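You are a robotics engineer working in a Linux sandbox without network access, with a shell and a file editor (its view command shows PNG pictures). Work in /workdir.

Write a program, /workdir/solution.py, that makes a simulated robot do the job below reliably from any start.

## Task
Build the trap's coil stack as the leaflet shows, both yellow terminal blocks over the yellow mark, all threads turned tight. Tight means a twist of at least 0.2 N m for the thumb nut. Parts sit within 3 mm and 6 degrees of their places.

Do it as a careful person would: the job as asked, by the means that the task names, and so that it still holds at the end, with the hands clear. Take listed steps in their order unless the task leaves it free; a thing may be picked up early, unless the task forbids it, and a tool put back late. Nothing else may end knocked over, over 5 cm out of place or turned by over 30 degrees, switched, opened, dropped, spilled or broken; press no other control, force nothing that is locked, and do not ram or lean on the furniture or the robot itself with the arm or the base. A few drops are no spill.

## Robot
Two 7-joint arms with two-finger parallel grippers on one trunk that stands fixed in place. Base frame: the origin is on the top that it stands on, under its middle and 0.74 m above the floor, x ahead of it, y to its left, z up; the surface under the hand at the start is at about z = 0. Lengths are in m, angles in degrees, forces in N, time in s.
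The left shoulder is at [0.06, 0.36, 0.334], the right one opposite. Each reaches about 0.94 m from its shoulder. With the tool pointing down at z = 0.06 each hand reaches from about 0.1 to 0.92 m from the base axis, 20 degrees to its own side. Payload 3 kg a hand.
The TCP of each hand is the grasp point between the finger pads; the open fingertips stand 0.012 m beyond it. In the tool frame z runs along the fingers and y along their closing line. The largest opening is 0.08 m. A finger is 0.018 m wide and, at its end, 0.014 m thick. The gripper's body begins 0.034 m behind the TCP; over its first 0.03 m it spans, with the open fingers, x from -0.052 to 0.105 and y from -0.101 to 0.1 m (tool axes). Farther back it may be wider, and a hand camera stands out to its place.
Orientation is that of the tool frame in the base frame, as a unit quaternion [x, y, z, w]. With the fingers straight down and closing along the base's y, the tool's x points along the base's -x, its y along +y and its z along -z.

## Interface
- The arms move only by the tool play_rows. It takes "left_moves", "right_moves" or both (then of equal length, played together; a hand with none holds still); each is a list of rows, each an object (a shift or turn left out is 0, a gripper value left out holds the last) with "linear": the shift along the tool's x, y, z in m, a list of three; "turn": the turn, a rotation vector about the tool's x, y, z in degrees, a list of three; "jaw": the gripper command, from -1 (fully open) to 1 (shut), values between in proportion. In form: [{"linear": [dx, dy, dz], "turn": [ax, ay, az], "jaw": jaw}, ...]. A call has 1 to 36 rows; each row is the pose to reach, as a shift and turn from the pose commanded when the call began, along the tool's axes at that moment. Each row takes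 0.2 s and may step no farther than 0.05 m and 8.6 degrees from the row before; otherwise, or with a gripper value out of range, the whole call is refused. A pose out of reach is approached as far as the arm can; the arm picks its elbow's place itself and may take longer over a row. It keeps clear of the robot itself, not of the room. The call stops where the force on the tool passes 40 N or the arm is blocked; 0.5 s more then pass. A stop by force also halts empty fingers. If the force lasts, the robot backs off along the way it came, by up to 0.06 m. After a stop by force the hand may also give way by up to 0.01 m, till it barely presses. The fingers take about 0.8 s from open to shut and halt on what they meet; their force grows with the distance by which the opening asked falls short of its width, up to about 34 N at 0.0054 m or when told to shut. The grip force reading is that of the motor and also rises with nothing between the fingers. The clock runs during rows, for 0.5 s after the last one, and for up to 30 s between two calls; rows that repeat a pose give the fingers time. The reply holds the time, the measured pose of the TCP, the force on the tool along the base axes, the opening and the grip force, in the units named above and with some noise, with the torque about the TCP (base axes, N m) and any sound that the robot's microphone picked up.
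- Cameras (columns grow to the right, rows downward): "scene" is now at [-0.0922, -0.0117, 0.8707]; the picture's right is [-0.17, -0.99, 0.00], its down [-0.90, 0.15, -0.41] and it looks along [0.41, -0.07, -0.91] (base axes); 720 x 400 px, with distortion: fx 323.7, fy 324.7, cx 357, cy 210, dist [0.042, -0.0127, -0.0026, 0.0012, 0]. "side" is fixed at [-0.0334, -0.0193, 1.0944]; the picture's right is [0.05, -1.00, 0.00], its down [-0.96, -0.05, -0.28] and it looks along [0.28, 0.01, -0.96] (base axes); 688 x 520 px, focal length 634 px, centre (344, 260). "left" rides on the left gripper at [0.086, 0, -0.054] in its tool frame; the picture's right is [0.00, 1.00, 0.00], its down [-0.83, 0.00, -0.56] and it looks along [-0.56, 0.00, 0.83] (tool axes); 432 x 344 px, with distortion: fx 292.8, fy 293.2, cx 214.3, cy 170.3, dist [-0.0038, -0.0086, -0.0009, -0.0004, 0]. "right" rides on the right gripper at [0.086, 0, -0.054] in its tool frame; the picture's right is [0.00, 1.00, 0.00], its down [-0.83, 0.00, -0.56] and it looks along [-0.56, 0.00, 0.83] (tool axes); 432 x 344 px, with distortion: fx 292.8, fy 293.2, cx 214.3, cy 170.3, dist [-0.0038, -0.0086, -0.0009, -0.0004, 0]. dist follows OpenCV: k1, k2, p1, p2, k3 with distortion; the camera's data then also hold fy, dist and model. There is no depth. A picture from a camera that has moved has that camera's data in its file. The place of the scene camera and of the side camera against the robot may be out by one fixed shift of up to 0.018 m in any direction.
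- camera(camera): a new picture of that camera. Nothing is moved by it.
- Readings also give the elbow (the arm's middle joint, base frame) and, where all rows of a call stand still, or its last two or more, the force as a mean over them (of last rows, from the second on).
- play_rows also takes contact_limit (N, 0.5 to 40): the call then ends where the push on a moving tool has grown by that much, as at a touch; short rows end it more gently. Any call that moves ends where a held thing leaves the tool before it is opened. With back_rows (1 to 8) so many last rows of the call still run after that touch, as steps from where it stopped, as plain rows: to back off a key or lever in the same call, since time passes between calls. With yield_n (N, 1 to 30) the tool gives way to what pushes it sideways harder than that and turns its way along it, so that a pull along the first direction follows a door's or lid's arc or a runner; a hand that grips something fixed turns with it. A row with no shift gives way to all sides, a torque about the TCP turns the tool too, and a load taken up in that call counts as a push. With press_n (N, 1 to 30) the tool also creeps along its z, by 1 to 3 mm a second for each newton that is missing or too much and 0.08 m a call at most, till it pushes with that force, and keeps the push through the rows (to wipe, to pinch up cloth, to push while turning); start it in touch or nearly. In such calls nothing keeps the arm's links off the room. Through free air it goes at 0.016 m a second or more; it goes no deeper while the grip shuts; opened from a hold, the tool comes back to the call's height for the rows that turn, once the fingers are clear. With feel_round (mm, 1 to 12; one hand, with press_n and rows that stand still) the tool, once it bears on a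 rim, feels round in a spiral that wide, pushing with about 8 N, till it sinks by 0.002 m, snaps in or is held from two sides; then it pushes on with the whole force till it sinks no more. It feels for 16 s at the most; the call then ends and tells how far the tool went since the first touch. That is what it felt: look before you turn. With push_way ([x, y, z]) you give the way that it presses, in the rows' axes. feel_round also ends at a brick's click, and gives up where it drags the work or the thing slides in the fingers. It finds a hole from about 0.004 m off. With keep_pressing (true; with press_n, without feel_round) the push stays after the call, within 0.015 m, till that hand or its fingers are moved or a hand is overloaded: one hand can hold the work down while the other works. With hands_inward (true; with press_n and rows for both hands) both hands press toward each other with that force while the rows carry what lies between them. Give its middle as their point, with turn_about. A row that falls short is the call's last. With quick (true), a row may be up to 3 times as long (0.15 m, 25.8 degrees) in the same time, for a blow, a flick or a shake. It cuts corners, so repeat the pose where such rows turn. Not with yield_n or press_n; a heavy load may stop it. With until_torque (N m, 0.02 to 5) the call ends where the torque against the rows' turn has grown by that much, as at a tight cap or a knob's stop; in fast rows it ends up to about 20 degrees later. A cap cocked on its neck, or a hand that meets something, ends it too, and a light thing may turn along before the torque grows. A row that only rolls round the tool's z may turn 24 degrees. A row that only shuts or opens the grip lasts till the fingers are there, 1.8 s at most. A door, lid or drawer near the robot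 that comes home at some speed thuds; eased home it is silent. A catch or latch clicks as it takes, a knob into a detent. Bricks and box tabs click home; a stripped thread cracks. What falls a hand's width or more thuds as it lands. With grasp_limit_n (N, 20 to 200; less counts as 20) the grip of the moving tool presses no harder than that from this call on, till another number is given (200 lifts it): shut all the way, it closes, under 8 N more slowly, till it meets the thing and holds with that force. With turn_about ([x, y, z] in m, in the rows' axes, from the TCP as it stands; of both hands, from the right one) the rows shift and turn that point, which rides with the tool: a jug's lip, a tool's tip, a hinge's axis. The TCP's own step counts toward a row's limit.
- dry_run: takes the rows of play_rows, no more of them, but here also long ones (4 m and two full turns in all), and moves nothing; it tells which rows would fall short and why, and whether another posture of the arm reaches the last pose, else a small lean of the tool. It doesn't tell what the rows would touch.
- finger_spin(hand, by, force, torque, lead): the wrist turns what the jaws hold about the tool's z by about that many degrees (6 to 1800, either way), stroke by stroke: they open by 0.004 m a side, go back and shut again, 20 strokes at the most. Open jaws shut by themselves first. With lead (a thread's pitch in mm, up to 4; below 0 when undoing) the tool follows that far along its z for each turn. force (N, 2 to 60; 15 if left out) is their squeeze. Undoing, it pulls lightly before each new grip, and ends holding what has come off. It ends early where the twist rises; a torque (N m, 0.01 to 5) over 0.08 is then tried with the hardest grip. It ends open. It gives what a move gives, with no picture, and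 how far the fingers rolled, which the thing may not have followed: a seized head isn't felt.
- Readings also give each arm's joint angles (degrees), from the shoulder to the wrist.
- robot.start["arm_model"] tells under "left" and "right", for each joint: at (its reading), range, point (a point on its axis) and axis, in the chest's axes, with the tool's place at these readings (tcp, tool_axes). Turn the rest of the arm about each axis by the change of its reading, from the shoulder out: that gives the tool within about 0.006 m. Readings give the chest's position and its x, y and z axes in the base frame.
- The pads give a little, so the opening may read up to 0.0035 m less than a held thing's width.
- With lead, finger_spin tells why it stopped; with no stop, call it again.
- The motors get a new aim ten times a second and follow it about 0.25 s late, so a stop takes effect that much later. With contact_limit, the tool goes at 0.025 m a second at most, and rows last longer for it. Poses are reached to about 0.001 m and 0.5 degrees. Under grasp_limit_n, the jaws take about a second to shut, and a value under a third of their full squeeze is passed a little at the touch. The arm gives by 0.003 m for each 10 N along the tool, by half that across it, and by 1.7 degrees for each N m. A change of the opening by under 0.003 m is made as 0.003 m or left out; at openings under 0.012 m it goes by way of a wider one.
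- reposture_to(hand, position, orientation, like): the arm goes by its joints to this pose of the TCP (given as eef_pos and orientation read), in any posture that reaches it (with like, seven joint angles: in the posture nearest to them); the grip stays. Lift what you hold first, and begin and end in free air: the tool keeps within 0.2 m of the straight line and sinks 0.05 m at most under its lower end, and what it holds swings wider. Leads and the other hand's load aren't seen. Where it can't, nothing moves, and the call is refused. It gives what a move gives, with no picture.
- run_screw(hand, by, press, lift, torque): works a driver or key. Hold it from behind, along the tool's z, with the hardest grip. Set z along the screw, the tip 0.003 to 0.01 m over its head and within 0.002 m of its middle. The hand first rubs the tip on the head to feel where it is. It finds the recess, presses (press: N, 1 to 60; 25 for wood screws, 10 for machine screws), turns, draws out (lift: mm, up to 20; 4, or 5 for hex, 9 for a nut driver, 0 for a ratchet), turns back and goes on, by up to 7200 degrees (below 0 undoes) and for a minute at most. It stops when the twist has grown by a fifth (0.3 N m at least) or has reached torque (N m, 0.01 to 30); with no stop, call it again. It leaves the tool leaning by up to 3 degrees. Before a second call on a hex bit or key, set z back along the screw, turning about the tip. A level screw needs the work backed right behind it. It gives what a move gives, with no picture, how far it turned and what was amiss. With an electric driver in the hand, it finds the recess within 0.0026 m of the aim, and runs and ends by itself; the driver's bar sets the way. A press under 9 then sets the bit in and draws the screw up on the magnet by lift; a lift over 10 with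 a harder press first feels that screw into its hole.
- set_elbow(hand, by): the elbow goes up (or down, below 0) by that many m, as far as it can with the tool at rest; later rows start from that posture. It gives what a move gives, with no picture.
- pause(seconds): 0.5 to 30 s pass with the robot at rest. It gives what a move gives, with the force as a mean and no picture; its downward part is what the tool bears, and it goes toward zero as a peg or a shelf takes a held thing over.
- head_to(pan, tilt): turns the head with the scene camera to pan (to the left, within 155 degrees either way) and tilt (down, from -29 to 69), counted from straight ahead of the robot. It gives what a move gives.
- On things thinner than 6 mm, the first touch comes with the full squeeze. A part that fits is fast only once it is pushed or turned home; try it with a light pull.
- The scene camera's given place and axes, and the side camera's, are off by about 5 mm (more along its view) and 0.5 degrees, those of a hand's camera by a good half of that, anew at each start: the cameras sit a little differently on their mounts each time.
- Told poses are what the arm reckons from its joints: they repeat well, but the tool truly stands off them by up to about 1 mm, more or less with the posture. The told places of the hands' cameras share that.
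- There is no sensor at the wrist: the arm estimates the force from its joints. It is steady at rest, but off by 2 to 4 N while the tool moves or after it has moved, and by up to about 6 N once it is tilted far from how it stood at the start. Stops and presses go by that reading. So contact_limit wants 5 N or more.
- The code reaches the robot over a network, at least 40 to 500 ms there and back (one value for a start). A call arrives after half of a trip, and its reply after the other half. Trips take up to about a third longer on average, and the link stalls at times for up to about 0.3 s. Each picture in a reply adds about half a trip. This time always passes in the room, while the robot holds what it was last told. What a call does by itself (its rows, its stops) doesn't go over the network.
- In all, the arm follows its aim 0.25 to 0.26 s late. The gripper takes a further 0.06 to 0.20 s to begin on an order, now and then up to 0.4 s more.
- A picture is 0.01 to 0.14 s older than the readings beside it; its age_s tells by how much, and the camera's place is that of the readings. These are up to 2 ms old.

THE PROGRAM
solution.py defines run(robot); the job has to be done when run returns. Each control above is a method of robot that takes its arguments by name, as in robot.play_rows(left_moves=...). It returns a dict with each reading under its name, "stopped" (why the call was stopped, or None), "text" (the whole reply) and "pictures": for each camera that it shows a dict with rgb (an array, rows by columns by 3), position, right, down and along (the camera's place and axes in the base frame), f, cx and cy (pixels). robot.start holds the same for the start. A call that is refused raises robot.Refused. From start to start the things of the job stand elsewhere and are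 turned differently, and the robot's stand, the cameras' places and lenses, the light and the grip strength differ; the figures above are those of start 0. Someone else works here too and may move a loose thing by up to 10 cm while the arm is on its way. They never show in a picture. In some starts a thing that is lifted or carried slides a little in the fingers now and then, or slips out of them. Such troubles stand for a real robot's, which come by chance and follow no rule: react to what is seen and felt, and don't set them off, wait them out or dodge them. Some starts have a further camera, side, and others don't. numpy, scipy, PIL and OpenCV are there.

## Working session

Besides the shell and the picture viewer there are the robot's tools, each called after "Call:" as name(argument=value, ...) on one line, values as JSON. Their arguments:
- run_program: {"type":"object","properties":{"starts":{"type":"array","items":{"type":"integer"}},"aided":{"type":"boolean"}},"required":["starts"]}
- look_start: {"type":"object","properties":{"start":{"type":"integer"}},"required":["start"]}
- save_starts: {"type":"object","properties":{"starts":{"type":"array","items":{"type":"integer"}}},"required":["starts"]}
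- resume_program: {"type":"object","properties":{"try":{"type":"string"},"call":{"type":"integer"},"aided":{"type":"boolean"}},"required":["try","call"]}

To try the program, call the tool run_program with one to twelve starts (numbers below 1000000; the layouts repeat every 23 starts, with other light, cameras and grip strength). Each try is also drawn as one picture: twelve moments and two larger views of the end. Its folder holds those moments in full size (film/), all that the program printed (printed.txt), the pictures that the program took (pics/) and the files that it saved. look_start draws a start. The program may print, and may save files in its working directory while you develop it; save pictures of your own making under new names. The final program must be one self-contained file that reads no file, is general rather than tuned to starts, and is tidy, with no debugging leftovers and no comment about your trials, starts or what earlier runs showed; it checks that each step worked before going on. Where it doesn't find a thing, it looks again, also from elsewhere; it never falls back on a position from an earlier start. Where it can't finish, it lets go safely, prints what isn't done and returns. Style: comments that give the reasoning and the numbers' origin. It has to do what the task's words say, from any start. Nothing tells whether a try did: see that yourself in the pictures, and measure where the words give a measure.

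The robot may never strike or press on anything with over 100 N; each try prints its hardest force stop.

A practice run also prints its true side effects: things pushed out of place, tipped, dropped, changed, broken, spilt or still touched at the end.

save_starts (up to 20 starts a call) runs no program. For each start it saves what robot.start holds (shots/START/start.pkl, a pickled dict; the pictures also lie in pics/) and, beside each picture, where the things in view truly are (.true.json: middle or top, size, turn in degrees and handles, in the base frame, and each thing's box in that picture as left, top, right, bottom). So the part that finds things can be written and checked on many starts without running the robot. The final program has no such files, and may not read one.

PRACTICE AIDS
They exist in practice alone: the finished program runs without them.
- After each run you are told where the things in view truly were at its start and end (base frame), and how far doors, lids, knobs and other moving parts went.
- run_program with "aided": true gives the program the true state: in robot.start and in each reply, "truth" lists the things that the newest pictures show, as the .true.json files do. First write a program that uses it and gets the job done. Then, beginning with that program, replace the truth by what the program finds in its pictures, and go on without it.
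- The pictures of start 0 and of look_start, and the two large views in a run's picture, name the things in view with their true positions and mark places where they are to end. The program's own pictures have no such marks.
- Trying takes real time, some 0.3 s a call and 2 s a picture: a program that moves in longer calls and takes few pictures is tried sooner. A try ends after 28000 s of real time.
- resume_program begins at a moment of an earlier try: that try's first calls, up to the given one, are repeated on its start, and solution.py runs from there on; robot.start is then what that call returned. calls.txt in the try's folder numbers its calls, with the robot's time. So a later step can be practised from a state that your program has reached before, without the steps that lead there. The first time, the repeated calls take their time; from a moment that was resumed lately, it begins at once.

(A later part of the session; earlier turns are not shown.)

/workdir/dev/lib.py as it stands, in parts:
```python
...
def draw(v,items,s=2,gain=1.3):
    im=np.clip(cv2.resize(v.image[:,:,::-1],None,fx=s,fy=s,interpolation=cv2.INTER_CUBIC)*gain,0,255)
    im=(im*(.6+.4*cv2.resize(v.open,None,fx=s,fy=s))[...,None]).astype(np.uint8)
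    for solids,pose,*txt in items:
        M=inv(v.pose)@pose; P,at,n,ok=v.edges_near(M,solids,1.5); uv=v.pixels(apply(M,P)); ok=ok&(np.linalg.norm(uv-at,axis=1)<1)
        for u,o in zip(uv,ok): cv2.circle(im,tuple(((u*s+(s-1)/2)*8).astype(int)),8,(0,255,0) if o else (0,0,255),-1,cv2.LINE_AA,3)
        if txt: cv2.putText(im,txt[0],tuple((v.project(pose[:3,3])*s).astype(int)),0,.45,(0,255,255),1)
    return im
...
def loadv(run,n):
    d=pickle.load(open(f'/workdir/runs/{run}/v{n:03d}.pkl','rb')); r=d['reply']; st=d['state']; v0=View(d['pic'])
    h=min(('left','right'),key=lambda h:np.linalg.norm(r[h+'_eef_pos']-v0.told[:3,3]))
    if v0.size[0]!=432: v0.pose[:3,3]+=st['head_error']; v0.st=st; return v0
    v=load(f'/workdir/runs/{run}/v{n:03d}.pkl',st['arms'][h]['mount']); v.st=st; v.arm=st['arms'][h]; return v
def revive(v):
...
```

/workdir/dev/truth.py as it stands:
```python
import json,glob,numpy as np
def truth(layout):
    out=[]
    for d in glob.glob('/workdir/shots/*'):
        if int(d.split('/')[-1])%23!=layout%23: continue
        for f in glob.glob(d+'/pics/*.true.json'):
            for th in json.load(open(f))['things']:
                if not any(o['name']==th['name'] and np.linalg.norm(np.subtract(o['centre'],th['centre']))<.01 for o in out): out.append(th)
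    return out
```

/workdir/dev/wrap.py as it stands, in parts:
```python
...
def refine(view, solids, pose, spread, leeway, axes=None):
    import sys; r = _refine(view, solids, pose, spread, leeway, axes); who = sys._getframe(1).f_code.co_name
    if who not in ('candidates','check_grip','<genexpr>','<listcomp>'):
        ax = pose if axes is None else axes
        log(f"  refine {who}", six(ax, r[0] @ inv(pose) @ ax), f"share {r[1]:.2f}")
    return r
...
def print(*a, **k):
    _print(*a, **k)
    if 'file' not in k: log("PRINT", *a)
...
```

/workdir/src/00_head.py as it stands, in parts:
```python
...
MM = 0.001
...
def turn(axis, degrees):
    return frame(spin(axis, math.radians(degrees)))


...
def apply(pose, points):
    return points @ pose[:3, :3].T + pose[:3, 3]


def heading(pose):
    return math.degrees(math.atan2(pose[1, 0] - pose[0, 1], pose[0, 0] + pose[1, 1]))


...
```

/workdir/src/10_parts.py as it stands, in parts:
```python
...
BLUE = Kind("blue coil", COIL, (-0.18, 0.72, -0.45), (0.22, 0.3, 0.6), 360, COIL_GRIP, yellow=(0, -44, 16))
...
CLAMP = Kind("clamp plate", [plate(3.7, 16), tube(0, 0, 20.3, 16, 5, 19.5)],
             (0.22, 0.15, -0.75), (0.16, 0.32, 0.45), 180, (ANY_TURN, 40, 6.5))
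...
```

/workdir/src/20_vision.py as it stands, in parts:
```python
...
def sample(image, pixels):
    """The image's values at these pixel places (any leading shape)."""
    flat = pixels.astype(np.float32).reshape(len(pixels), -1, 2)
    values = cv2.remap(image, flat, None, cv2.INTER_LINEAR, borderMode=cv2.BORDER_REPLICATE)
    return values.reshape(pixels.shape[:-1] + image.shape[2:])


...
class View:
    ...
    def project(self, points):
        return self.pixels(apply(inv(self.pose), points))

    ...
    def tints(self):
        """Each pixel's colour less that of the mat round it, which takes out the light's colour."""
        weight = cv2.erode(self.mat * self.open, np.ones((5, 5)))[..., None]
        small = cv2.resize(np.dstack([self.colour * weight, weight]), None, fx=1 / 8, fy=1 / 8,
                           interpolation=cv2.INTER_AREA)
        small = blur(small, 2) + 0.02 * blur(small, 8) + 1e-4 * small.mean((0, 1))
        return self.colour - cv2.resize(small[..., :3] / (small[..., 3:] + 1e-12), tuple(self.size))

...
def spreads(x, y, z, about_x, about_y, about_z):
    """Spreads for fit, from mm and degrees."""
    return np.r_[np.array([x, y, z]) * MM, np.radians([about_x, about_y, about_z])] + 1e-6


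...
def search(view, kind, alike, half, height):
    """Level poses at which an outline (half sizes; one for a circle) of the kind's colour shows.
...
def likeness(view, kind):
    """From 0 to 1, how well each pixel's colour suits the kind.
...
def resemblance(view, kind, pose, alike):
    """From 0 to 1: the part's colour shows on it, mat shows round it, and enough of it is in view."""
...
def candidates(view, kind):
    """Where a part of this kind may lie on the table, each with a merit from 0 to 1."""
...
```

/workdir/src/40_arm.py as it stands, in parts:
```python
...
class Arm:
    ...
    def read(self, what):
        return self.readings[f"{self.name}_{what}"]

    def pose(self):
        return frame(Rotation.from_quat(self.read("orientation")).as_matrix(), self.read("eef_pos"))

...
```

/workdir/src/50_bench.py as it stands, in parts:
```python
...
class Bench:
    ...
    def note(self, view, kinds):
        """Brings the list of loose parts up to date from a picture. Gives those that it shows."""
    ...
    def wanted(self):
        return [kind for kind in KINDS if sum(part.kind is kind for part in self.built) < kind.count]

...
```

```bash
cd /workdir; sed -n '194,232p' runs/014_start11/log.txt | grep -v "refine\|route" | cut -c1-250; echo; sed -n '42,68p' runs/014_start6/log.txt | grep -v "refine\|route" | cut -c1-230; echo; sed -n '84,96p' runs/014_start7/log.txt | cut -c1-200; echo;  sed -n '286,298p' runs/014_start9/log.txt | cut -c1-200
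```

```text
[ 232.7|   422] #132 repost r  p=[ 366.5 -359.9  642.8] F=[-1.5, 0.1, -0.3] gap=30.2/0.1 dq=0.8 q=[  0. -35.   0. 105.   0. 110. -45.]  
[ 232.7|   424] #133 camera scene
[ 232.7|   426]   note (1.9s) blue 340.9,-372.6,-41 m0.63; clamp 159.9,22.6,3 m0.57; nut 326.1,-207.4,-0 m0.34; nut 178.3,-134.5,-0 m0.30; sleeve(L) 467.1,7.3,169 m0.27
[ 232.7|   426] PRINT Trying again: neither arm can reach the spacer sleeve.
[ 237.8|   431] #134 repost r  p=[513.6 -14.3 187.1] F=[-0.8, -0.6, -0.3] gap=30.2/0.0 dq=0.4 q=[  27.   15.   10.  122.   -4.   43. -110.]  
[ 237.8|   432] #135 camera right
[ 237.8|   433]   note (0.5s) 
[ 240.9|   436] #136 repost r  p=[ 366.7 -359.7  642.1] F=[0.0, 0.8, -0.8] gap=30.2/0.1 dq=0.9 q=[  0. -35.   0. 105.   0. 110. -45.]  
[ 240.9|   439] #137 camera scene
[ 240.9|   440]   note (1.8s) blue 340.8,-372.7,-41 m0.65; clamp 159.9,22.8,2 m0.61; nut 326.2,-207.3,-0 m0.37; sleeve(L) 466.3,7.6,169 m0.31; nut 178.2,-134.4,-0 m0.30
[ 240.9|   440] PRINT Trying again: neither arm can reach the spacer sleeve.
[ 245.8|   445] #138 repost l  p=[479.6  42.6 185.9] F=[0.1, -0.3, 0.7] gap=80.0/0.0 dq=3.9 q=[ 28.   9.   9. 131.  -2.  40. -52.]  
[ 245.8|   447] #139 camera left
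[ 245.8|   447]   note (0.5s) sleeve 456.9,5.6,-0 m0.45
[ 245.8|   448]   choose_pick (0.7s) left spacer sleeve at [456.88   5.57] tilt 0 cost 1.61
[ 248.4|   450] #140 play_r l  p=[479.8  42.7 186.3] F=[0.2, -0.4, 0.7] gap=30.2/0.1   
[ 250.3|   453] #141 repost l  p=[457.1   5.5 100.2] F=[-0.8, 1.1, 1.9] gap=30.2/0.1 dq=1.0 q=[ 18.  22.  23. 131. -17.  30. -97.]  
[ 250.3|   454] #142 camera left
[ 250.3|   454]   note (0.5s) 
[ 250.3|   454] PRINT Trying again: the spacer sleeve is not where it was.
[ 252.3|   456] #143 play_r l  p=[456.7   6.2 157.8] F=[-0.2, -0.3, 1.2] gap=30.2/0.1   
[ 254.4|   459] #144 repost l  p=[495.1   5.2 186.1] F=[-0.5, 0.7, -0.1] gap=30.2/0.1 dq=1.7 q=[  24.   14.   15.  124.   -5.   42. -137.]  
[ 254.4|   461] #145 camera left
[ 254.4|   461]   note (0.8s) clamp 162.8,23.3,2 m0.47; nut 326.2,-208.6,-0 m0.60; sleeve 456.7,5.8,-0 m0.25
[ 254.4|   462]   choose_pick (0.9s) left spacer sleeve at [456.73   5.83] tilt 0 cost 1.99
[ 257.5|   465] #146 repost l  p=[456.6   6.  100.4] F=[-0.4, -0.2, 1.0] gap=30.2/0.1 dq=0.9 q=[  27.   21.   14.  131.  -10.   30. -161.]  
[ 257.5|   466] #147 camera left
[ 257.5|   466]   note (0.2s) 
[ 257.5|   466] PRINT Trying again: the spacer sleeve is not where it was.
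[ 259.1|   468] #148 play_r l  p=[456.2   5.5 157.7] F=[-0.2, 0.1, 0.5] gap=30.2/0.1   
[ 262.3|   472] #149 repost l  p=[475.8  38.6 187.2] F=[0.4, 1.2, 0.9] gap=30.2/0.0 dq=2.5 q=[ 33.   8.   5. 132.  -1.  40. -82.]  
[ 262.3|   474] #150 camera left
[ 262.3|   474]   note (0.9s) sleeve 456.8,5.6,-0 m0.35
[ 262.3|   475]   choose_pick (0.7s) left spacer sleeve at [456.78   5.56] tilt 0 cost 1.90
[ 266.9|   480] #151 repost l  p=[456.5   5.9 100.5] F=[-0.2, 1.4, 0.7] gap=30.2/0.1 dq=0.6 q=[ 47.  20.  -5. 131.   3.  29.  10.]  
[ 266.9|   481] #152 camera left
[ 266.9|   482]   note (0.7s) sleeve 457.4,6.0,-0 m0.62
[ 268.4|   483] #153 play_r l  p=[457.9   6.6  65.4] F=[-0.8, 0.3, 1.2] gap=30.2/0.1   
[ 271.3|   487] #154 play_r l {'contact_limit': 7} p=[457.6   5.9  30.9] F=[-0.1, 0.0, 0.3] gap=30.2/0.1   

[  73.6|   119]   choose_pick (0.1s) right cell cradle at [358.41 350.63] tilt 0 cost 0.72
[  75.5|   121] #32 play_r r  p=[349.9  49.2 145.8] F=[-2.1, 1.7, 0.5] gap=46.0/0.0   
[  78.9|   125] #33 repost r  p=[358.5 350.7  88.2] F=[-1.4, 1.9, -0.3] gap=46.0/0.0 dq=1.6 q=[ 63.  59.   7.  63.  -7.  58. -12.]  
[  78.9|   126] #34 camera right
[  78.9|   128]   note (1.2s) cradle 357.8,352.1,82 m0.70
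[  81.7|   131] #35 play_r r  p=[357.8 351.9  53.6] F=[-1.1, 1.9, 2.7] gap=46.0/0.2   
[  84.3|   135] #36 play_r r {'contact_limit': 7} p=[358.2 352.5  28.2] F=[-2.4, 0.7, 2.7] gap=46.0/0.0   row 10: TOUCH
[  85.7|   138] #37 play_r r {'contact_limit': 7} p=[357.8 352.3  28.4] F=[-2.4, 1.6, 3.1] gap=45.9/0.1   row 3: TOUCH
[  85.7|   138] PRINT Trying again: the fingers met something over the cell cradle.
[  87.0|   140] #38 play_r r  p=[358.2 352.   84.8] F=[-1.4, 2.1, 0.5] gap=46.0/0.0   
[  87.0|   140]   choose_pick (0.1s) right cell cradle at [357.77 352.14] tilt 0 cost 1.21
[  92.2|   146] #39 repost r  p=[357.5 352.2  88.7] F=[-1.6, 1.1, 1.7] gap=46.0/0.1 dq=1.9 q=[  52.   62.   25.   62.  -25.   61. -185.]  
[  92.2|   148] #40 camera right
[  92.2|   149]   note (1.1s) cradle 411.7,364.8,83 m0.75
[  92.2|   149] PRINT Trying again: the cell cradle is not where it was.
[  92.2|   149]   choose_pick (0.1s) left cell cradle at [411.72 364.83] tilt 0 cost 2.18
[  95.0|   152] #41 play_r l  p=[366.8 360.1 641.9] F=[2.6, -0.9, -0.4] gap=46.0/0.1   
[  97.6|   154] #42 repost r  p=[580.8 -11.5 452.2] F=[-1.7, 1.3, 1.1] gap=46.0/0.0 dq=3.2 q=[  26.   14.   13.   83.  -13.   86. -115.]  
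[ 100.3|   158] #43 repost r  p=[ 366.5 -360.5  642.1] F=[0.0, 1.9, 0.1] gap=46.0/0.0 dq=0.9 q=[  0. -35.   0. 105.   0. 110. -45.]  
[ 103.8|   162] #44 repost l  p=[411.9 365.   88.2] F=[-1.0, 0.5, 1.4] gap=46.0/0.1 dq=11.1 q=[  49.    2.  -48.  164.    7.   14. -103.]  
[ 103.8|   163] #45 camera left
[ 103.8|   165]   note (1.2s) cradle 411.2,365.1,83 m0.75
[ 106.5|   167] #46 play_r l  p=[411.1 365.1  53.4] F=[0.9, 0.8, 1.0] gap=46.0/0.1   
[ 109.5|   170] #47 play_r l {'contact_limit': 7} p=[411.  365.7  19.2] F=[-0.2, 1.1, 1.1] gap=46.0/0.2   
[ 111.2|   173] #48 play_r l {'grasp_limit_n': 200} p=[411.  365.6  19.2] F=[-0.7, 2.0, 1.0] gap=30.7/33.0   

[ 128.9|   209] #61 play_r r  p=[144.4 150.7  59.7] F=[1.9, -0.9, 1.5] gap=36.9/0.0   
[ 131.8|   212] #62 play_r r {'contact_limit': 7} p=[145.2 150.1  24.7] F=[-0.3, -0.8, 2.6] gap=36.9/0.0   
[ 133.6|   214] #63 play_r r {'grasp_limit_n': 20} p=[144.7 150.6  24.8] F=[0.0, -1.4, 2.4] gap=21.5/21.8   
[ 135.7|   219] #64 play_r r  p=[144.9 151.6  94.1] F=[1.0, -1.1, -1.6] gap=21.5/20.8   
[ 135.7|   219]   choose_entry (0.0s) cost 3.08 turn 180 drop 0.0
[ 135.7|   219]   route (0.0s) 3 postures
[ 138.6|   224] #65 repost r  p=[ 349.6 -149.9  232.7] F=[0.7, 0.7, 0.7] gap=21.5/20.8 dq=1.8 q=[ -1. -31.  39. 159.  26.  49. -74.]  
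[ 139.9|   226] #66 repost r  p=[ 349.8 -149.8  152.9] F=[-1.9, -1.7, 1.2] gap=21.5/21.8 dq=0.2 q=[ -6. -16.  47. 163.  23.  30. -71.]  
[ 139.9|   229] #67 camera right
[ 139.9|   229]   grip glass cell [-0.41  0.26  0.2  -0.03  1.08 -0.18] share~0.81
[ 139.9|   229]   refine check_base [-0.12  0.46  0.2   0.   -0.   -0.1 ] share 0.93
[ 139.9|   229] PRINT Trying again: the glass cell cannot go on as it is held.
[ 141.3|   231] #68 play_r r  p=[ 349.7 -149.7  157.9] F=[0.5, 0.0, -0.3] gap=21.5/21.3   

[ 398.1|   625]   choose_entry (0.5s) cost 3.06 turn -105 drop 0.006
[ 398.1|   626] REFUSED reposture_to it found no way there; nothing moved
[ 398.1|   626]   route (0.0s) 3 postures
[ 400.8|   629] #192 repost l  p=[357.5 479.3 102.1] F=[-0.1, -0.2, -1.2] gap=14.6/33.0 dq=3.1 q=[-59.   5.  55. 160. 112.  -9.  -5.]  
[ 400.8|   631] REFUSED reposture_to it found no way there; nothing moved
[ 400.8|   631]   route (0.0s) 3 postures
[ 402.9|   633] #193 repost l  p=[456.8 451.6 134.2] F=[0.1, -1.0, -1.7] gap=14.6/32.6 dq=1.8 q=[-41.   2.  40. 156.  87.  -0.   4.]  
[ 406.6|   638] #194 repost l  p=[313.1 104.5 158.3] F=[1.5, -0.8, 0.0] gap=14.6/32.8 dq=0.8 q=[ 36. -13.  10. 163.   5.  29.  12.]  
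[ 406.6|   640] #195 camera left
[ 406.6|   640]   grip spacer sleeve [-8.93  0.54  5.5   0.02  7.12  0.  ] share~0.67
[ 406.6|   640]   refine check_base [ 0.11  0.76  0.71  0.    0.   -0.08] share 0.78
[ 406.6|   640] PRINT Trying again: the spacer sleeve cannot go on as it is held.
[ 406.6|   642]   choose_pick (1.0s) right spacer sleeve at [320. 320.] tilt 0 cost 2.23
```

```bash
cd /workdir/dev; cat mont.py; cat > /tmp/a.py <<'E'
exec(open('/workdir/dev/lib.py').read())
ims=[]
for run,n in (('014_start10',160),('014_start10',178),('014_start10',163),('014_start11',135),('014_start11',142),('014_start11',147)):
    v=loadv(run,n); j=revive(v); s=j.note(v,j.wanted()); print(run,n,[(t.kind.name,round(t.merit,2)) for t in s], v.open.mean())
    ims.append(draw(v,[(t.kind.solids,t.pose) for t in s],s=1))
cv2.imwrite('/tmp/m.png',np.vstack([np.hstack(ims[:3]),np.hstack(ims[3:])]))
E
python /tmp/a.py
```

```text
import sys, cv2, numpy as np
def mont(files, out, cols=3, scale=1.0, rot=False, gain=1.0):
    ims=[]
    for f in files:
        im=cv2.imread(f) if isinstance(f,str) else f
        if rot: im=im[::-1,::-1]
        im=cv2.resize(im,None,fx=scale,fy=scale,interpolation=cv2.INTER_CUBIC)
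        im=np.clip(im.astype(np.float32)*gain,0,255).astype(np.uint8)
        if isinstance(f,str): cv2.putText(im,f.split('/')[-1][:-4],(4,14),cv2.FONT_HERSHEY_SIMPLEX,0.5,(0,255,255),1)
        ims.append(im)
    h=max(i.shape[0] for i in ims); w=max(i.shape[1] for i in ims)
    rows=(len(ims)+cols-1)//cols
    W=np.zeros((rows*h,cols*w,3),np.uint8)
    for k,im in enumerate(ims): W[(k//cols)*h:(k//cols)*h+im.shape[0],(k%cols)*w:(k%cols)*w+im.shape[1]]=im
    cv2.imwrite(out,W)
if __name__=='__main__':
    import argparse
    a=argparse.ArgumentParser(); a.add_argument('files',nargs='+'); a.add_argument('-c',type=int,default=3); a.add_argument('-s',type=float,default=1); a.add_argument('-r',action='store_true'); a.add_argument('-g',type=float,default=1); a.add_argument('-o',default='/workdir/pics/m.png')
    a=a.parse_args(); mont(a.files,a.o,a.c,a.s,a.r,a.g)
014_start10 160 [] 0.62531626
014_start10 178 [] 0.6265477
014_start10 163 [('clamp plate', np.float64(0.59))] 0.5820346
014_start11 135 [] 0.3106293
014_start11 142 [] 0.33511654
014_start11 147 [] 0.18873815
```

View /tmp/m.png

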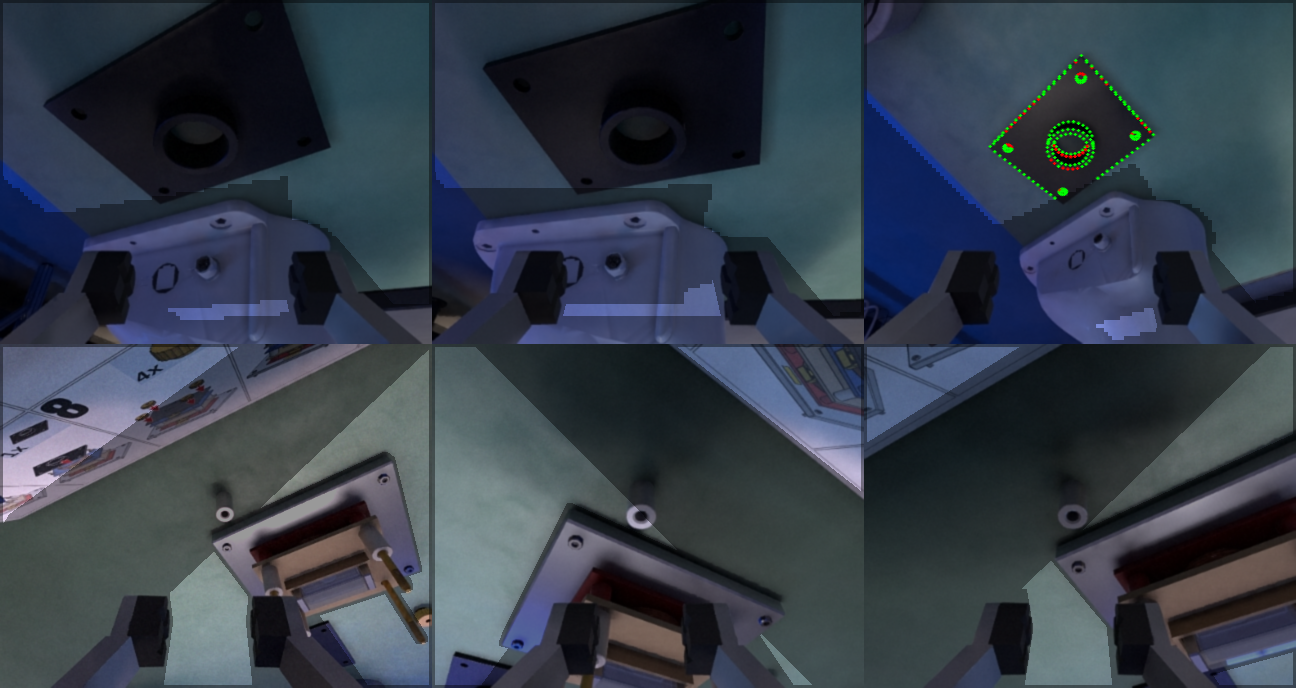

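```bash
cd /workdir/dev; cat > /tmp/a.py <<'E'
exec(open('/workdir/dev/lib.py').read())
ims=[]
for run,n in (('014_start10',160),('014_start10',178),('014_start10',166),('014_start10',189)):
    v=loadv(run,n); j=revive(v); s=j.note(v,j.wanted())
    a=likeness(v,CLAMP); print([(round(m,2),t.pose[:2,3]*1e3) for m,t in candidates(v,CLAMP)], 'tint',v.tints[100,200],v.tints[90,120],v.tints[100,280], v.image[100,200], v.image[100,380])
    ims.append(np.hstack([v.mat,a,v.strange])*255)
cv2.imwrite('/tmp/m.png',np.vstack(ims[:2]))
E
python /tmp/a.py
```

```text
[(np.float64(0.18), array([  56.573, -192.681]))] tint [ 0.454  0.072 -2.472] [ 0.334  0.04  -0.864] [ 0.372  0.353 -1.374] [0.449 0.312 1.311] [34.282 55.865 63.866]
[(np.float64(0.17), array([  57.106, -192.547]))] tint [ 0.327  0.227 -2.098] [ 0.364  0.057 -0.746] [ 0.383  0.37  -1.7  ] [0.774 1.142 3.467] [35.138 58.803 67.688]
[(np.float64(0.12), array([  56.703, -192.578])), (np.float64(0.02), array([ -15.229, -187.36 ])), (np.float64(0.01), array([ -15.257, -210.331]))] tint [ 0.317  0.003 -2.388] [ 0.372  0.14  -0.972] [ 0.374  0.303 -1.413] [0.196 0.64  1.308] [31.135 51.607 58.691]
[(np.float64(0.1), array([  55.699, -192.142])), (np.float64(0.0), array([ -15.878, -191.416]))] tint [ 0.442  0.026 -2.406] [ 0.472  0.289 -1.158] [ 0.303  0.337 -1.41 ] [0.34  0.313 1.036] [33.894 53.807 61.582][ WARN:0@2.593] global loadsave.cpp:1063 imwrite_ Unsupported depth image for selected encoder is fallbacked to CV_8U.
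```

View /tmp/m.png

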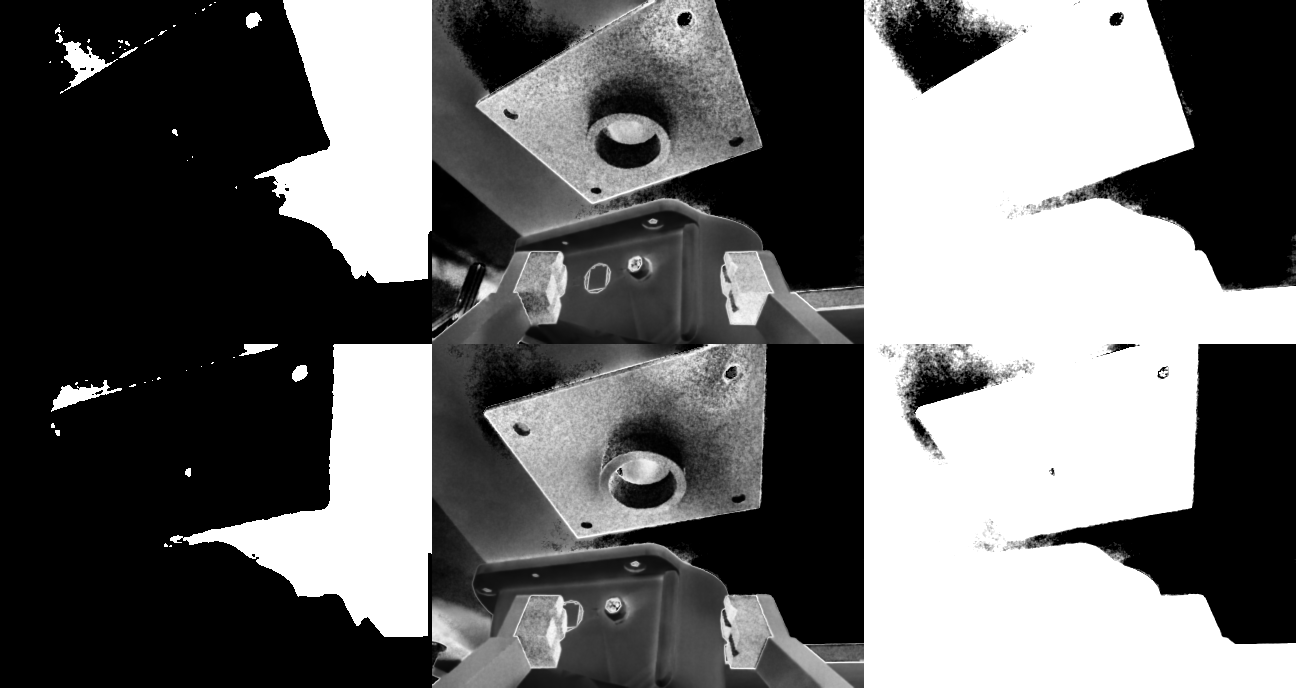

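```bash
cd /workdir; grep -l "slipped" runs/01*/log.txt | while read f; do echo "== $f"; grep -n -B3 -A7 "slipped" $f | grep -v "refine\|route\|choose_entry" | cut -c1-200 | grep "slipped\|note\|left the\|repost\|play_r" | head -14; done | head -120
```

```text
== runs/013_start19/log.txt
79-[  98.9|   138] #52 repost r  p=[428.  168.6 168.6] F=[0.9, -0.2, 0.2] gap=0.0/17.1 dq=0.1 q=[ 37.  29.  20. 105. -13.  48. -20.]  stopped: the held thing left the tool heard: thud
80:[  98.9|   138] PRINT Trying again: the cell cradle slipped out of the fingers.
81-[  99.9|   139] #53 play_r r  p=[428.  168.6 168.5] F=[0.9, -0.3, 0.2] gap=15.1/0.0   
82-[ 101.3|   141] #54 repost r  p=[428.7 115.2 214. ] F=[0.2, 0.2, 0.0] gap=15.1/0.1 dq=1.0 q=[ 32.  18.  21. 114.  -9.  49. -32.]  
84-[ 101.3|   144]   note (1.9s) cradle 428.0,170.6,81 m0.75; sleeve 289.2,305.0,0 m0.53; sleeve 332.0,160.7,-0 m0.51; sleeve 257.6,233.8,-0 m0.45; sleeve 218.2,465.5,0 m0.43; cell 382.4,298.9,137 m0.
86-[ 104.4|   146] #56 play_r r  p=[428.7 115.4 213.8] F=[-0.1, 0.3, 0.6] gap=46.1/0.1   
87-[ 105.7|   148] #57 repost r  p=[427.6 170.9  88.6] F=[-0.6, 0.6, 0.7] gap=46.1/0.1 dq=0.3 q=[ 47.  36.   9. 105.  -8.  39. -21.]  
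== runs/013_start2/log.txt
32-[  61.6|    88] #24 repost r  p=[227.9 149.7 162.6] F=[1.1, -0.3, -3.5] gap=73.7/24.7 dq=3.5 q=[ 51.  15.  22. 126. -13.  45. -35.]  
33-[  63.1|    90] #25 repost r  p=[239.2 151.1 162.1] F=[-0.6, -2.4, -0.3] gap=33.1/0.2 dq=85.5 q=[ 59.  21.   2. 119.  -1.  39.  61.]  stopped: the held thing left the tool heard: thud
34:[  63.1|    90] PRINT Trying again: the red coil slipped out of the fingers.
35-[  64.9|    92] #26 repost r  p=[265.8 105.  213.9] F=[0.6, -0.9, 1.0] gap=0.0/18.3 dq=7.5 q=[ 50.   3.  16. 134.  -1.  43. -53.]  
37-[  64.9|    95]   note (2.0s) red 228.6,148.8,27 m0.39; sleeve 242.1,449.2,0 m0.63; sleeve 286.1,283.8,-0 m0.62
39-[  69.3|    99] #28 play_r r  p=[265.6 105.3 213.7] F=[0.5, -1.0, 1.0] gap=14.8/0.1   
40-[  70.5|   101] #29 repost r  p=[265.6 105.3 213.7] F=[0.7, -0.9, 1.0] gap=14.8/0.1 dq=7.4 q=[ 50.   3.  16. 134.  -1.  43. -53.]  
== runs/013_start3/log.txt
73-[ 119.4|   167] #53 play_r r {'grasp_limit_n': 200} p=[429.6 123.3  18.2] F=[1.1, -0.1, 2.2] gap=31.0/37.9   
75-[ 121.5|   170] #55 play_r r  p=[429.1 122.1  88.3] F=[1.2, 0.8, 0.2] gap=0.0/30.1   row 3: the held thing left the tool
76:[ 121.5|   170] PRINT Trying again: the cell cradle slipped out of the fingers.
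77-[ 122.8|   172] #56 play_r r  p=[429.  121.9  88. ] F=[1.6, 1.0, 0.4] gap=15.1/0.1   
78-[ 124.7|   174] #57 repost r  p=[429.8  69.9 213.8] F=[2.3, 0.3, -0.7] gap=15.1/0.0 dq=0.3 q=[ 36.  12.  14. 122.  -4.  46. -38.]  
80-[ 124.7|   177]   note (2.4s) cradle 427.1,122.7,99 m0.81; sleeve 340.0,274.3,-0 m0.48; sleeve 286.6,76.0,0 m0.38
82-[ 128.2|   180] #59 play_r r  p=[429.8  70.  213.9] F=[2.3, 0.3, -0.8] gap=46.1/0.0   
83-[ 129.8|   182] #60 repost r  p=[426.8 123.1  87.9] F=[1.0, 0.3, 1.0] gap=46.1/0.0 dq=1.5 q=[ 44.  31.   9. 115.  -8.  35. -41.]  
90-[ 139.1|   195] #66 play_r r  p=[426.9 122.9  88.2] F=[1.7, -0.2, -1.2] gap=31.0/38.2   
92-[ 141.2|   198] #67 repost r  p=[334.9  -8.4 154.2] F=[0.8, 1.4, 1.4] gap=0.0/29.1 dq=16.1 q=[ 20. -12.  30. 164.  14.  27. -53.]  stopped: the held thing left the tool
93:[ 141.2|   198] PRINT Trying again: the cell cradle slipped out of the fingers.
94-[ 142.5|   200] #68 play_r r  p=[334.9  -8.7 154.3] F=[0.7, 1.1, 1.1] gap=15.1/0.0   
95-[ 144.7|   202] #69 repost r  p=[361.7 -54.  213.7] F=[-0.4, 1.4, 0.7] gap=15.1/0.1 dq=0.3 q=[ 33. -10.  13. 149.   3.  41. -77.]  
97-[ 144.7|   206]   note (2.5s) sleeve 340.0,275.0,0 m0.65; sleeve 277.6,82.8,-0 m0.51; sleeve 211.5,78.1,0 m0.48; sleeve 146.0,-71.1,0 m0.44
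== runs/014_start0/log.txt
65-[ 111.2|   184] #46 repost r  p=[395.8 140.2 160.2] F=[3.2, 0.3, 1.3] gap=0.0/26.6 dq=1.6 q=[ 53.  21.   3. 116.  -2.  43. -36.]  stopped: the held thing left the tool
66:[ 111.2|   184] PRINT Trying again: the cell cradle slipped out of the fingers.
67-[ 112.4|   185] #47 play_r r  p=[395.7 139.9 159.8] F=[3.3, 0.5, 0.7] gap=14.9/0.1   
68-[ 114.8|   188] #48 repost r  p=[395.8  87.8 213.7] F=[0.5, 0.6, 0.5] gap=14.9/0.0 dq=0.4 q=[ 43.  11.  11. 124.  -3.  46. -35.]  
70-[ 114.8|   191]   note (1.7s) cradle 401.7,141.1,92 m0.81; sleeve 451.6,247.1,-0 m0.54; sleeve 246.4,258.4,-0 m0.53; sleeve 183.2,162.3,0 m0.41
72-[ 118.2|   195] #50 play_r r  p=[395.9  87.8 213.7] F=[0.5, 0.7, 0.4] gap=45.9/0.0   
73-[ 119.8|   197] #51 repost r  p=[401.  142.3  88.1] F=[1.7, -0.2, 0.2] gap=45.9/0.1 dq=0.7 q=[ 45.  31.  11. 115. -10.  35. -30.]  
== runs/014_start1/log.txt
199-[ 239.1|   419] #138 play_r l {'contact_limit': 7} p=[ 501.4 -258.4   18.9] F=[0.1, -0.7, 3.2] gap=79.6/0.1   
200-[ 240.6|   422] #139 play_r l {'grasp_limit_n': 200} p=[ 501.5 -258.4   18.9] F=[0.9, 0.8, 7.2] gap=73.8/26.2   
201-[ 242.1|   424] #140 play_r l  p=[ 501.2 -258.7   88.1] F=[-0.7, 1.6, 0.9] gap=0.0/6.2   row 3: the held thing left the tool
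202:[ 242.1|   424] PRINT Trying again: the blue coil slipped out of the fingers.
203-[ 243.8|   426] #141 repost l  p=[ 554.3 -259.8  213.3] F=[-0.4, 1.6, 1.5] gap=0.0/20.1 dq=1.2 q=[  48.   58.    8.   45.   -7.   77. -127.]  
205-[ 243.8|   429]   note (1.4s) nut 384.9,-378.6,-0 m0.51; nut 300.6,-75.4,-0 m0.48
206-[ 246.1|   431] #143 repost l  p=[ 540.6 -260.3  186.6] F=[1.7, 2.0, 1.5] gap=0.0/20.3 dq=0.6 q=[  48.   56.    9.   54.   -8.   70. -125.]  
208-[ 246.1|   433]   note (0.5s) nut 384.5,-378.6,-0 m0.52; nut 300.2,-75.3,-0 m0.52
209-[ 248.9|   437] #145 repost l  p=[605.6  88.3 506.2] F=[0.0, 1.3, 1.5] gap=0.0/20.3 dq=1.7 q=[ 24.  10.   4.  79.  -4.  90. -85.]  
== runs/014_start7/log.txt
199-[ 259.4|   451] #138 play_r r {'contact_limit': 7} p=[189.  263.6  30.8] F=[-0.8, -1.2, -0.7] gap=29.8/0.1   
200-[ 260.7|   453] #139 play_r r {'grasp_limit_n': 200} p=[189.  263.6  30.8] F=[-0.9, -1.1, -0.7] gap=14.8/35.7   
201-[ 262.2|   455] #140 play_r r  p=[188.7 263.2 100.4] F=[-0.3, -1.1, -1.2] gap=0.0/28.2   row 3: the held thing left the tool
202:[ 262.2|   455] PRINT Trying again: the spacer sleeve slipped out of the fingers.
203-[ 263.4|   456] #141 play_r r  p=[189.  263.2 100.3] F=[-0.1, -0.6, -0.8] gap=15.0/0.0   
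204-[ 265.0|   459] #142 repost r  p=[215.  217.7 214.2] F=[-0.6, -2.0, 0.0] gap=15.0/0.0 dq=1.5 q=[ 50.  18.  26. 115. -10.  49. -38.]  
206-[ 265.0|   461]   note (0.4s) sleeve 189.3,263.5,-0 m0.52
208-[ 267.6|   463] #144 play_r r  p=[214.8 217.9 214.2] F=[-0.6, -1.6, 0.3] gap=30.0/0.1   
209-[ 269.2|   465] #145 repost r  p=[189.1 264.2 101. ] F=[0.0, -3.0, 1.9] gap=30.0/0.1 dq=0.4 q=[ 53.  37.  27. 107. -24.  42. -42.]  
375-[ 772.6|  1385] #261 repost r  p=[ 218.5 -485.8   90.1] F=[-0.6, -1.3, 0.1] gap=0.0/27.2 dq=3.3 q=[ -0.  15. -30. 151.   5.  72.  -7.]  stopped: the held thing left the tool
376:[ 772.6|  1385] PRINT Trying again: the thumb nut slipped out of the fingers.
377-[ 774.0|  1386] #262 play_r r  p=[ 217.6 -485.7   89.9] F=[-1.2, -0.8, 0.2] gap=15.0/0.1   
378-[ 776.2|  1388] #263 repost r  p=[ 256.4 -506.2  216.3] F=[-0.8, -2.1, -0.5] gap=15.0/0.0 dq=0.2 q=[-24. -29. -12. 163.  -8.  71.   1.]  
380-[ 776.2|  1389]   note (0.1s) nut 197.4,-487.6,-0 m0.46; nut 188.0,-572.5,-0 m0.39
```

```bash
cd /workdir/dev; ls ../runs/013_start2 ../runs/013_start3 | tr '\n' ' ' | cut -c1-900; cat > /tmp/a.py <<'E'
exec(open('/workdir/dev/lib.py').read())
ims=[]
for run,n in (('013_start2',27),('013_start3',70),('014_start1',142)):
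    v=loadv(run,n); j=revive(v); s=j.note(v,j.wanted()); print(run,n,[(t.kind.name,round(t.merit,2)) for t in s], v.open.mean())
    ims.append(draw(v,[(t.kind.solids,t.pose) for t in s],s=1,gain=1.6))
cv2.imwrite('/tmp/m.png',np.hstack(ims))
E
python /tmp/a.py
```

```text
../runs/013_start2: calls.txt film film.png log.txt pics printed.txt solution.py v003.pkl v005.pkl v007.pkl v009.pkl v012.pkl v014.pkl v016.pkl v018.pkl v022.pkl v027.pkl v030.pkl v032.pkl v034.pkl v036.pkl v038.pkl v040.pkl v042.pkl v044.pkl v046.pkl v048.pkl  ../runs/013_start3: calls.txt film film.png log.txt pics printed.txt solution.py v003.pkl v005.pkl v007.pkl v009.pkl v012.pkl v014.pkl v016.pkl v018.pkl v022.pkl v025.pkl v034.pkl v038.pkl v041.pkl v047.pkl v050.pkl v054.pkl v058.pkl v061.pkl v065.pkl v070.pkl v072.pkl v074.pkl v078.pkl v083.pkl v085.pkl v088.pkl v091.pkl v093.pkl v096.pkl v098.pkl v107.pkl v110.pkl v112.pkl v118.pkl v121.pkl v123.pkl v126.pkl v128.pkl v131.pkl v133.pkl v136.pkl v138.pkl 
013_start2 27 [('red coil', np.float64(0.39)), ('spacer sleeve', np.float64(0.63)), ('spacer sleeve', np.float64(0.62))] 0.57895267
013_start3 70 [('spacer sleeve', np.float64(0.65)), ('spacer sleeve', np.float64(0.51)), ('spacer sleeve', np.float64(0.48)), ('spacer sleeve', np.float64(0.44))] 0.6084733
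014_start1 142 [('thumb nut', np.float64(0.51)), ('thumb nut', np.float64(0.48))] 0.7821854
```

View /tmp/m.png

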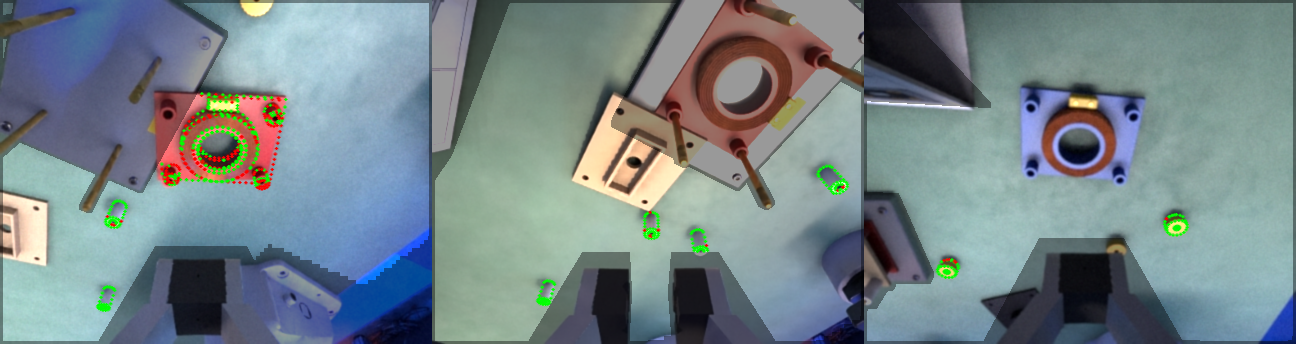

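```bash
cd /workdir/dev; cat > /tmp/a.py <<'E'
exec(open('/workdir/dev/lib.py').read())
for run,n in (('014_start1',142),('014_start1',144)):
    v=loadv(run,n); j=revive(v); s=j.note(v,j.wanted())
    a=likeness(v,BLUE); print([(round(m,2),t.pose[:2,3]*1e3) for m,t in candidates(v,BLUE)], [(p[:2,3]*1e3,heading(p)) for p in search(v,BLUE,a,*BLUE.rests[0][1:])])
    for p in search(v,BLUE,a,*BLUE.rests[0][1:])[:1]:
        turns=[p,p@turn('z',180)]; patch=(np.array(BLUE.yellow)+np.outer(range(-8,9,2),(1,0,0)))*MM; spots=np.array([apply(e,patch) for e in turns]); print(np.median(-sample(v.tints,v.project(spots))[...,1],1))
        pose,share=refine(v,BLUE.solids,p,spreads(4,4,0,0,0,5),3*MM); px=v.project(apply(pose,np.array([[.05,0,.005],[-.05,0,.005],[.028,.042,.005]]))); print(share,resemblance(v,BLUE,pose,a),sample(v.tints,px),sample(v.image,px))
E
python /tmp/a.py; grep -n "note" ../runs/014_start1/log.txt | grep -o "^[0-9]*\|blue [^;]*" | paste -sd' ' | cut -c1-600
```

```text
[(np.float64(0.16), array([ 506.412, -259.645]))] [(array([ 507.259, -260.234]), 84.64149246250797)]
[0.818 0.083]
0.4262023217247098 0.3838581 [[ 0.082  0.378  0.069]
 [ 0.084  0.404  0.033]
 [ 0.171  0.32  -0.035]] [[ 98.866 107.976 154.365]
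 [ 89.851  97.382 144.422]
 [ 98.232  96.919 133.143]]
[(np.float64(0.17), array([ 505.244, -259.098]))] [(array([ 506.449, -259.172]), 84.64149246250797)]
[0.927 0.093]
0.4088050314465409 0.40464827 [[ 0.085  0.388  0.029]
 [ 0.073  0.387  0.042]
 [ 0.14   0.331 -0.032]] [[109.705 119.27  172.258]
 [102.957 112.669 163.813]
 [112.382 114.099 157.911]]
20 blue 498.7,-255.3,84 m0.61 24 50 75 102 126 147 173 197 blue 501.7,-258.5,85 m0.42 205 208 212 blue 498.3,-255.7,84 m0.63 217 blue 501.5,-258.8,84 m0.69 243 267 293 322
```

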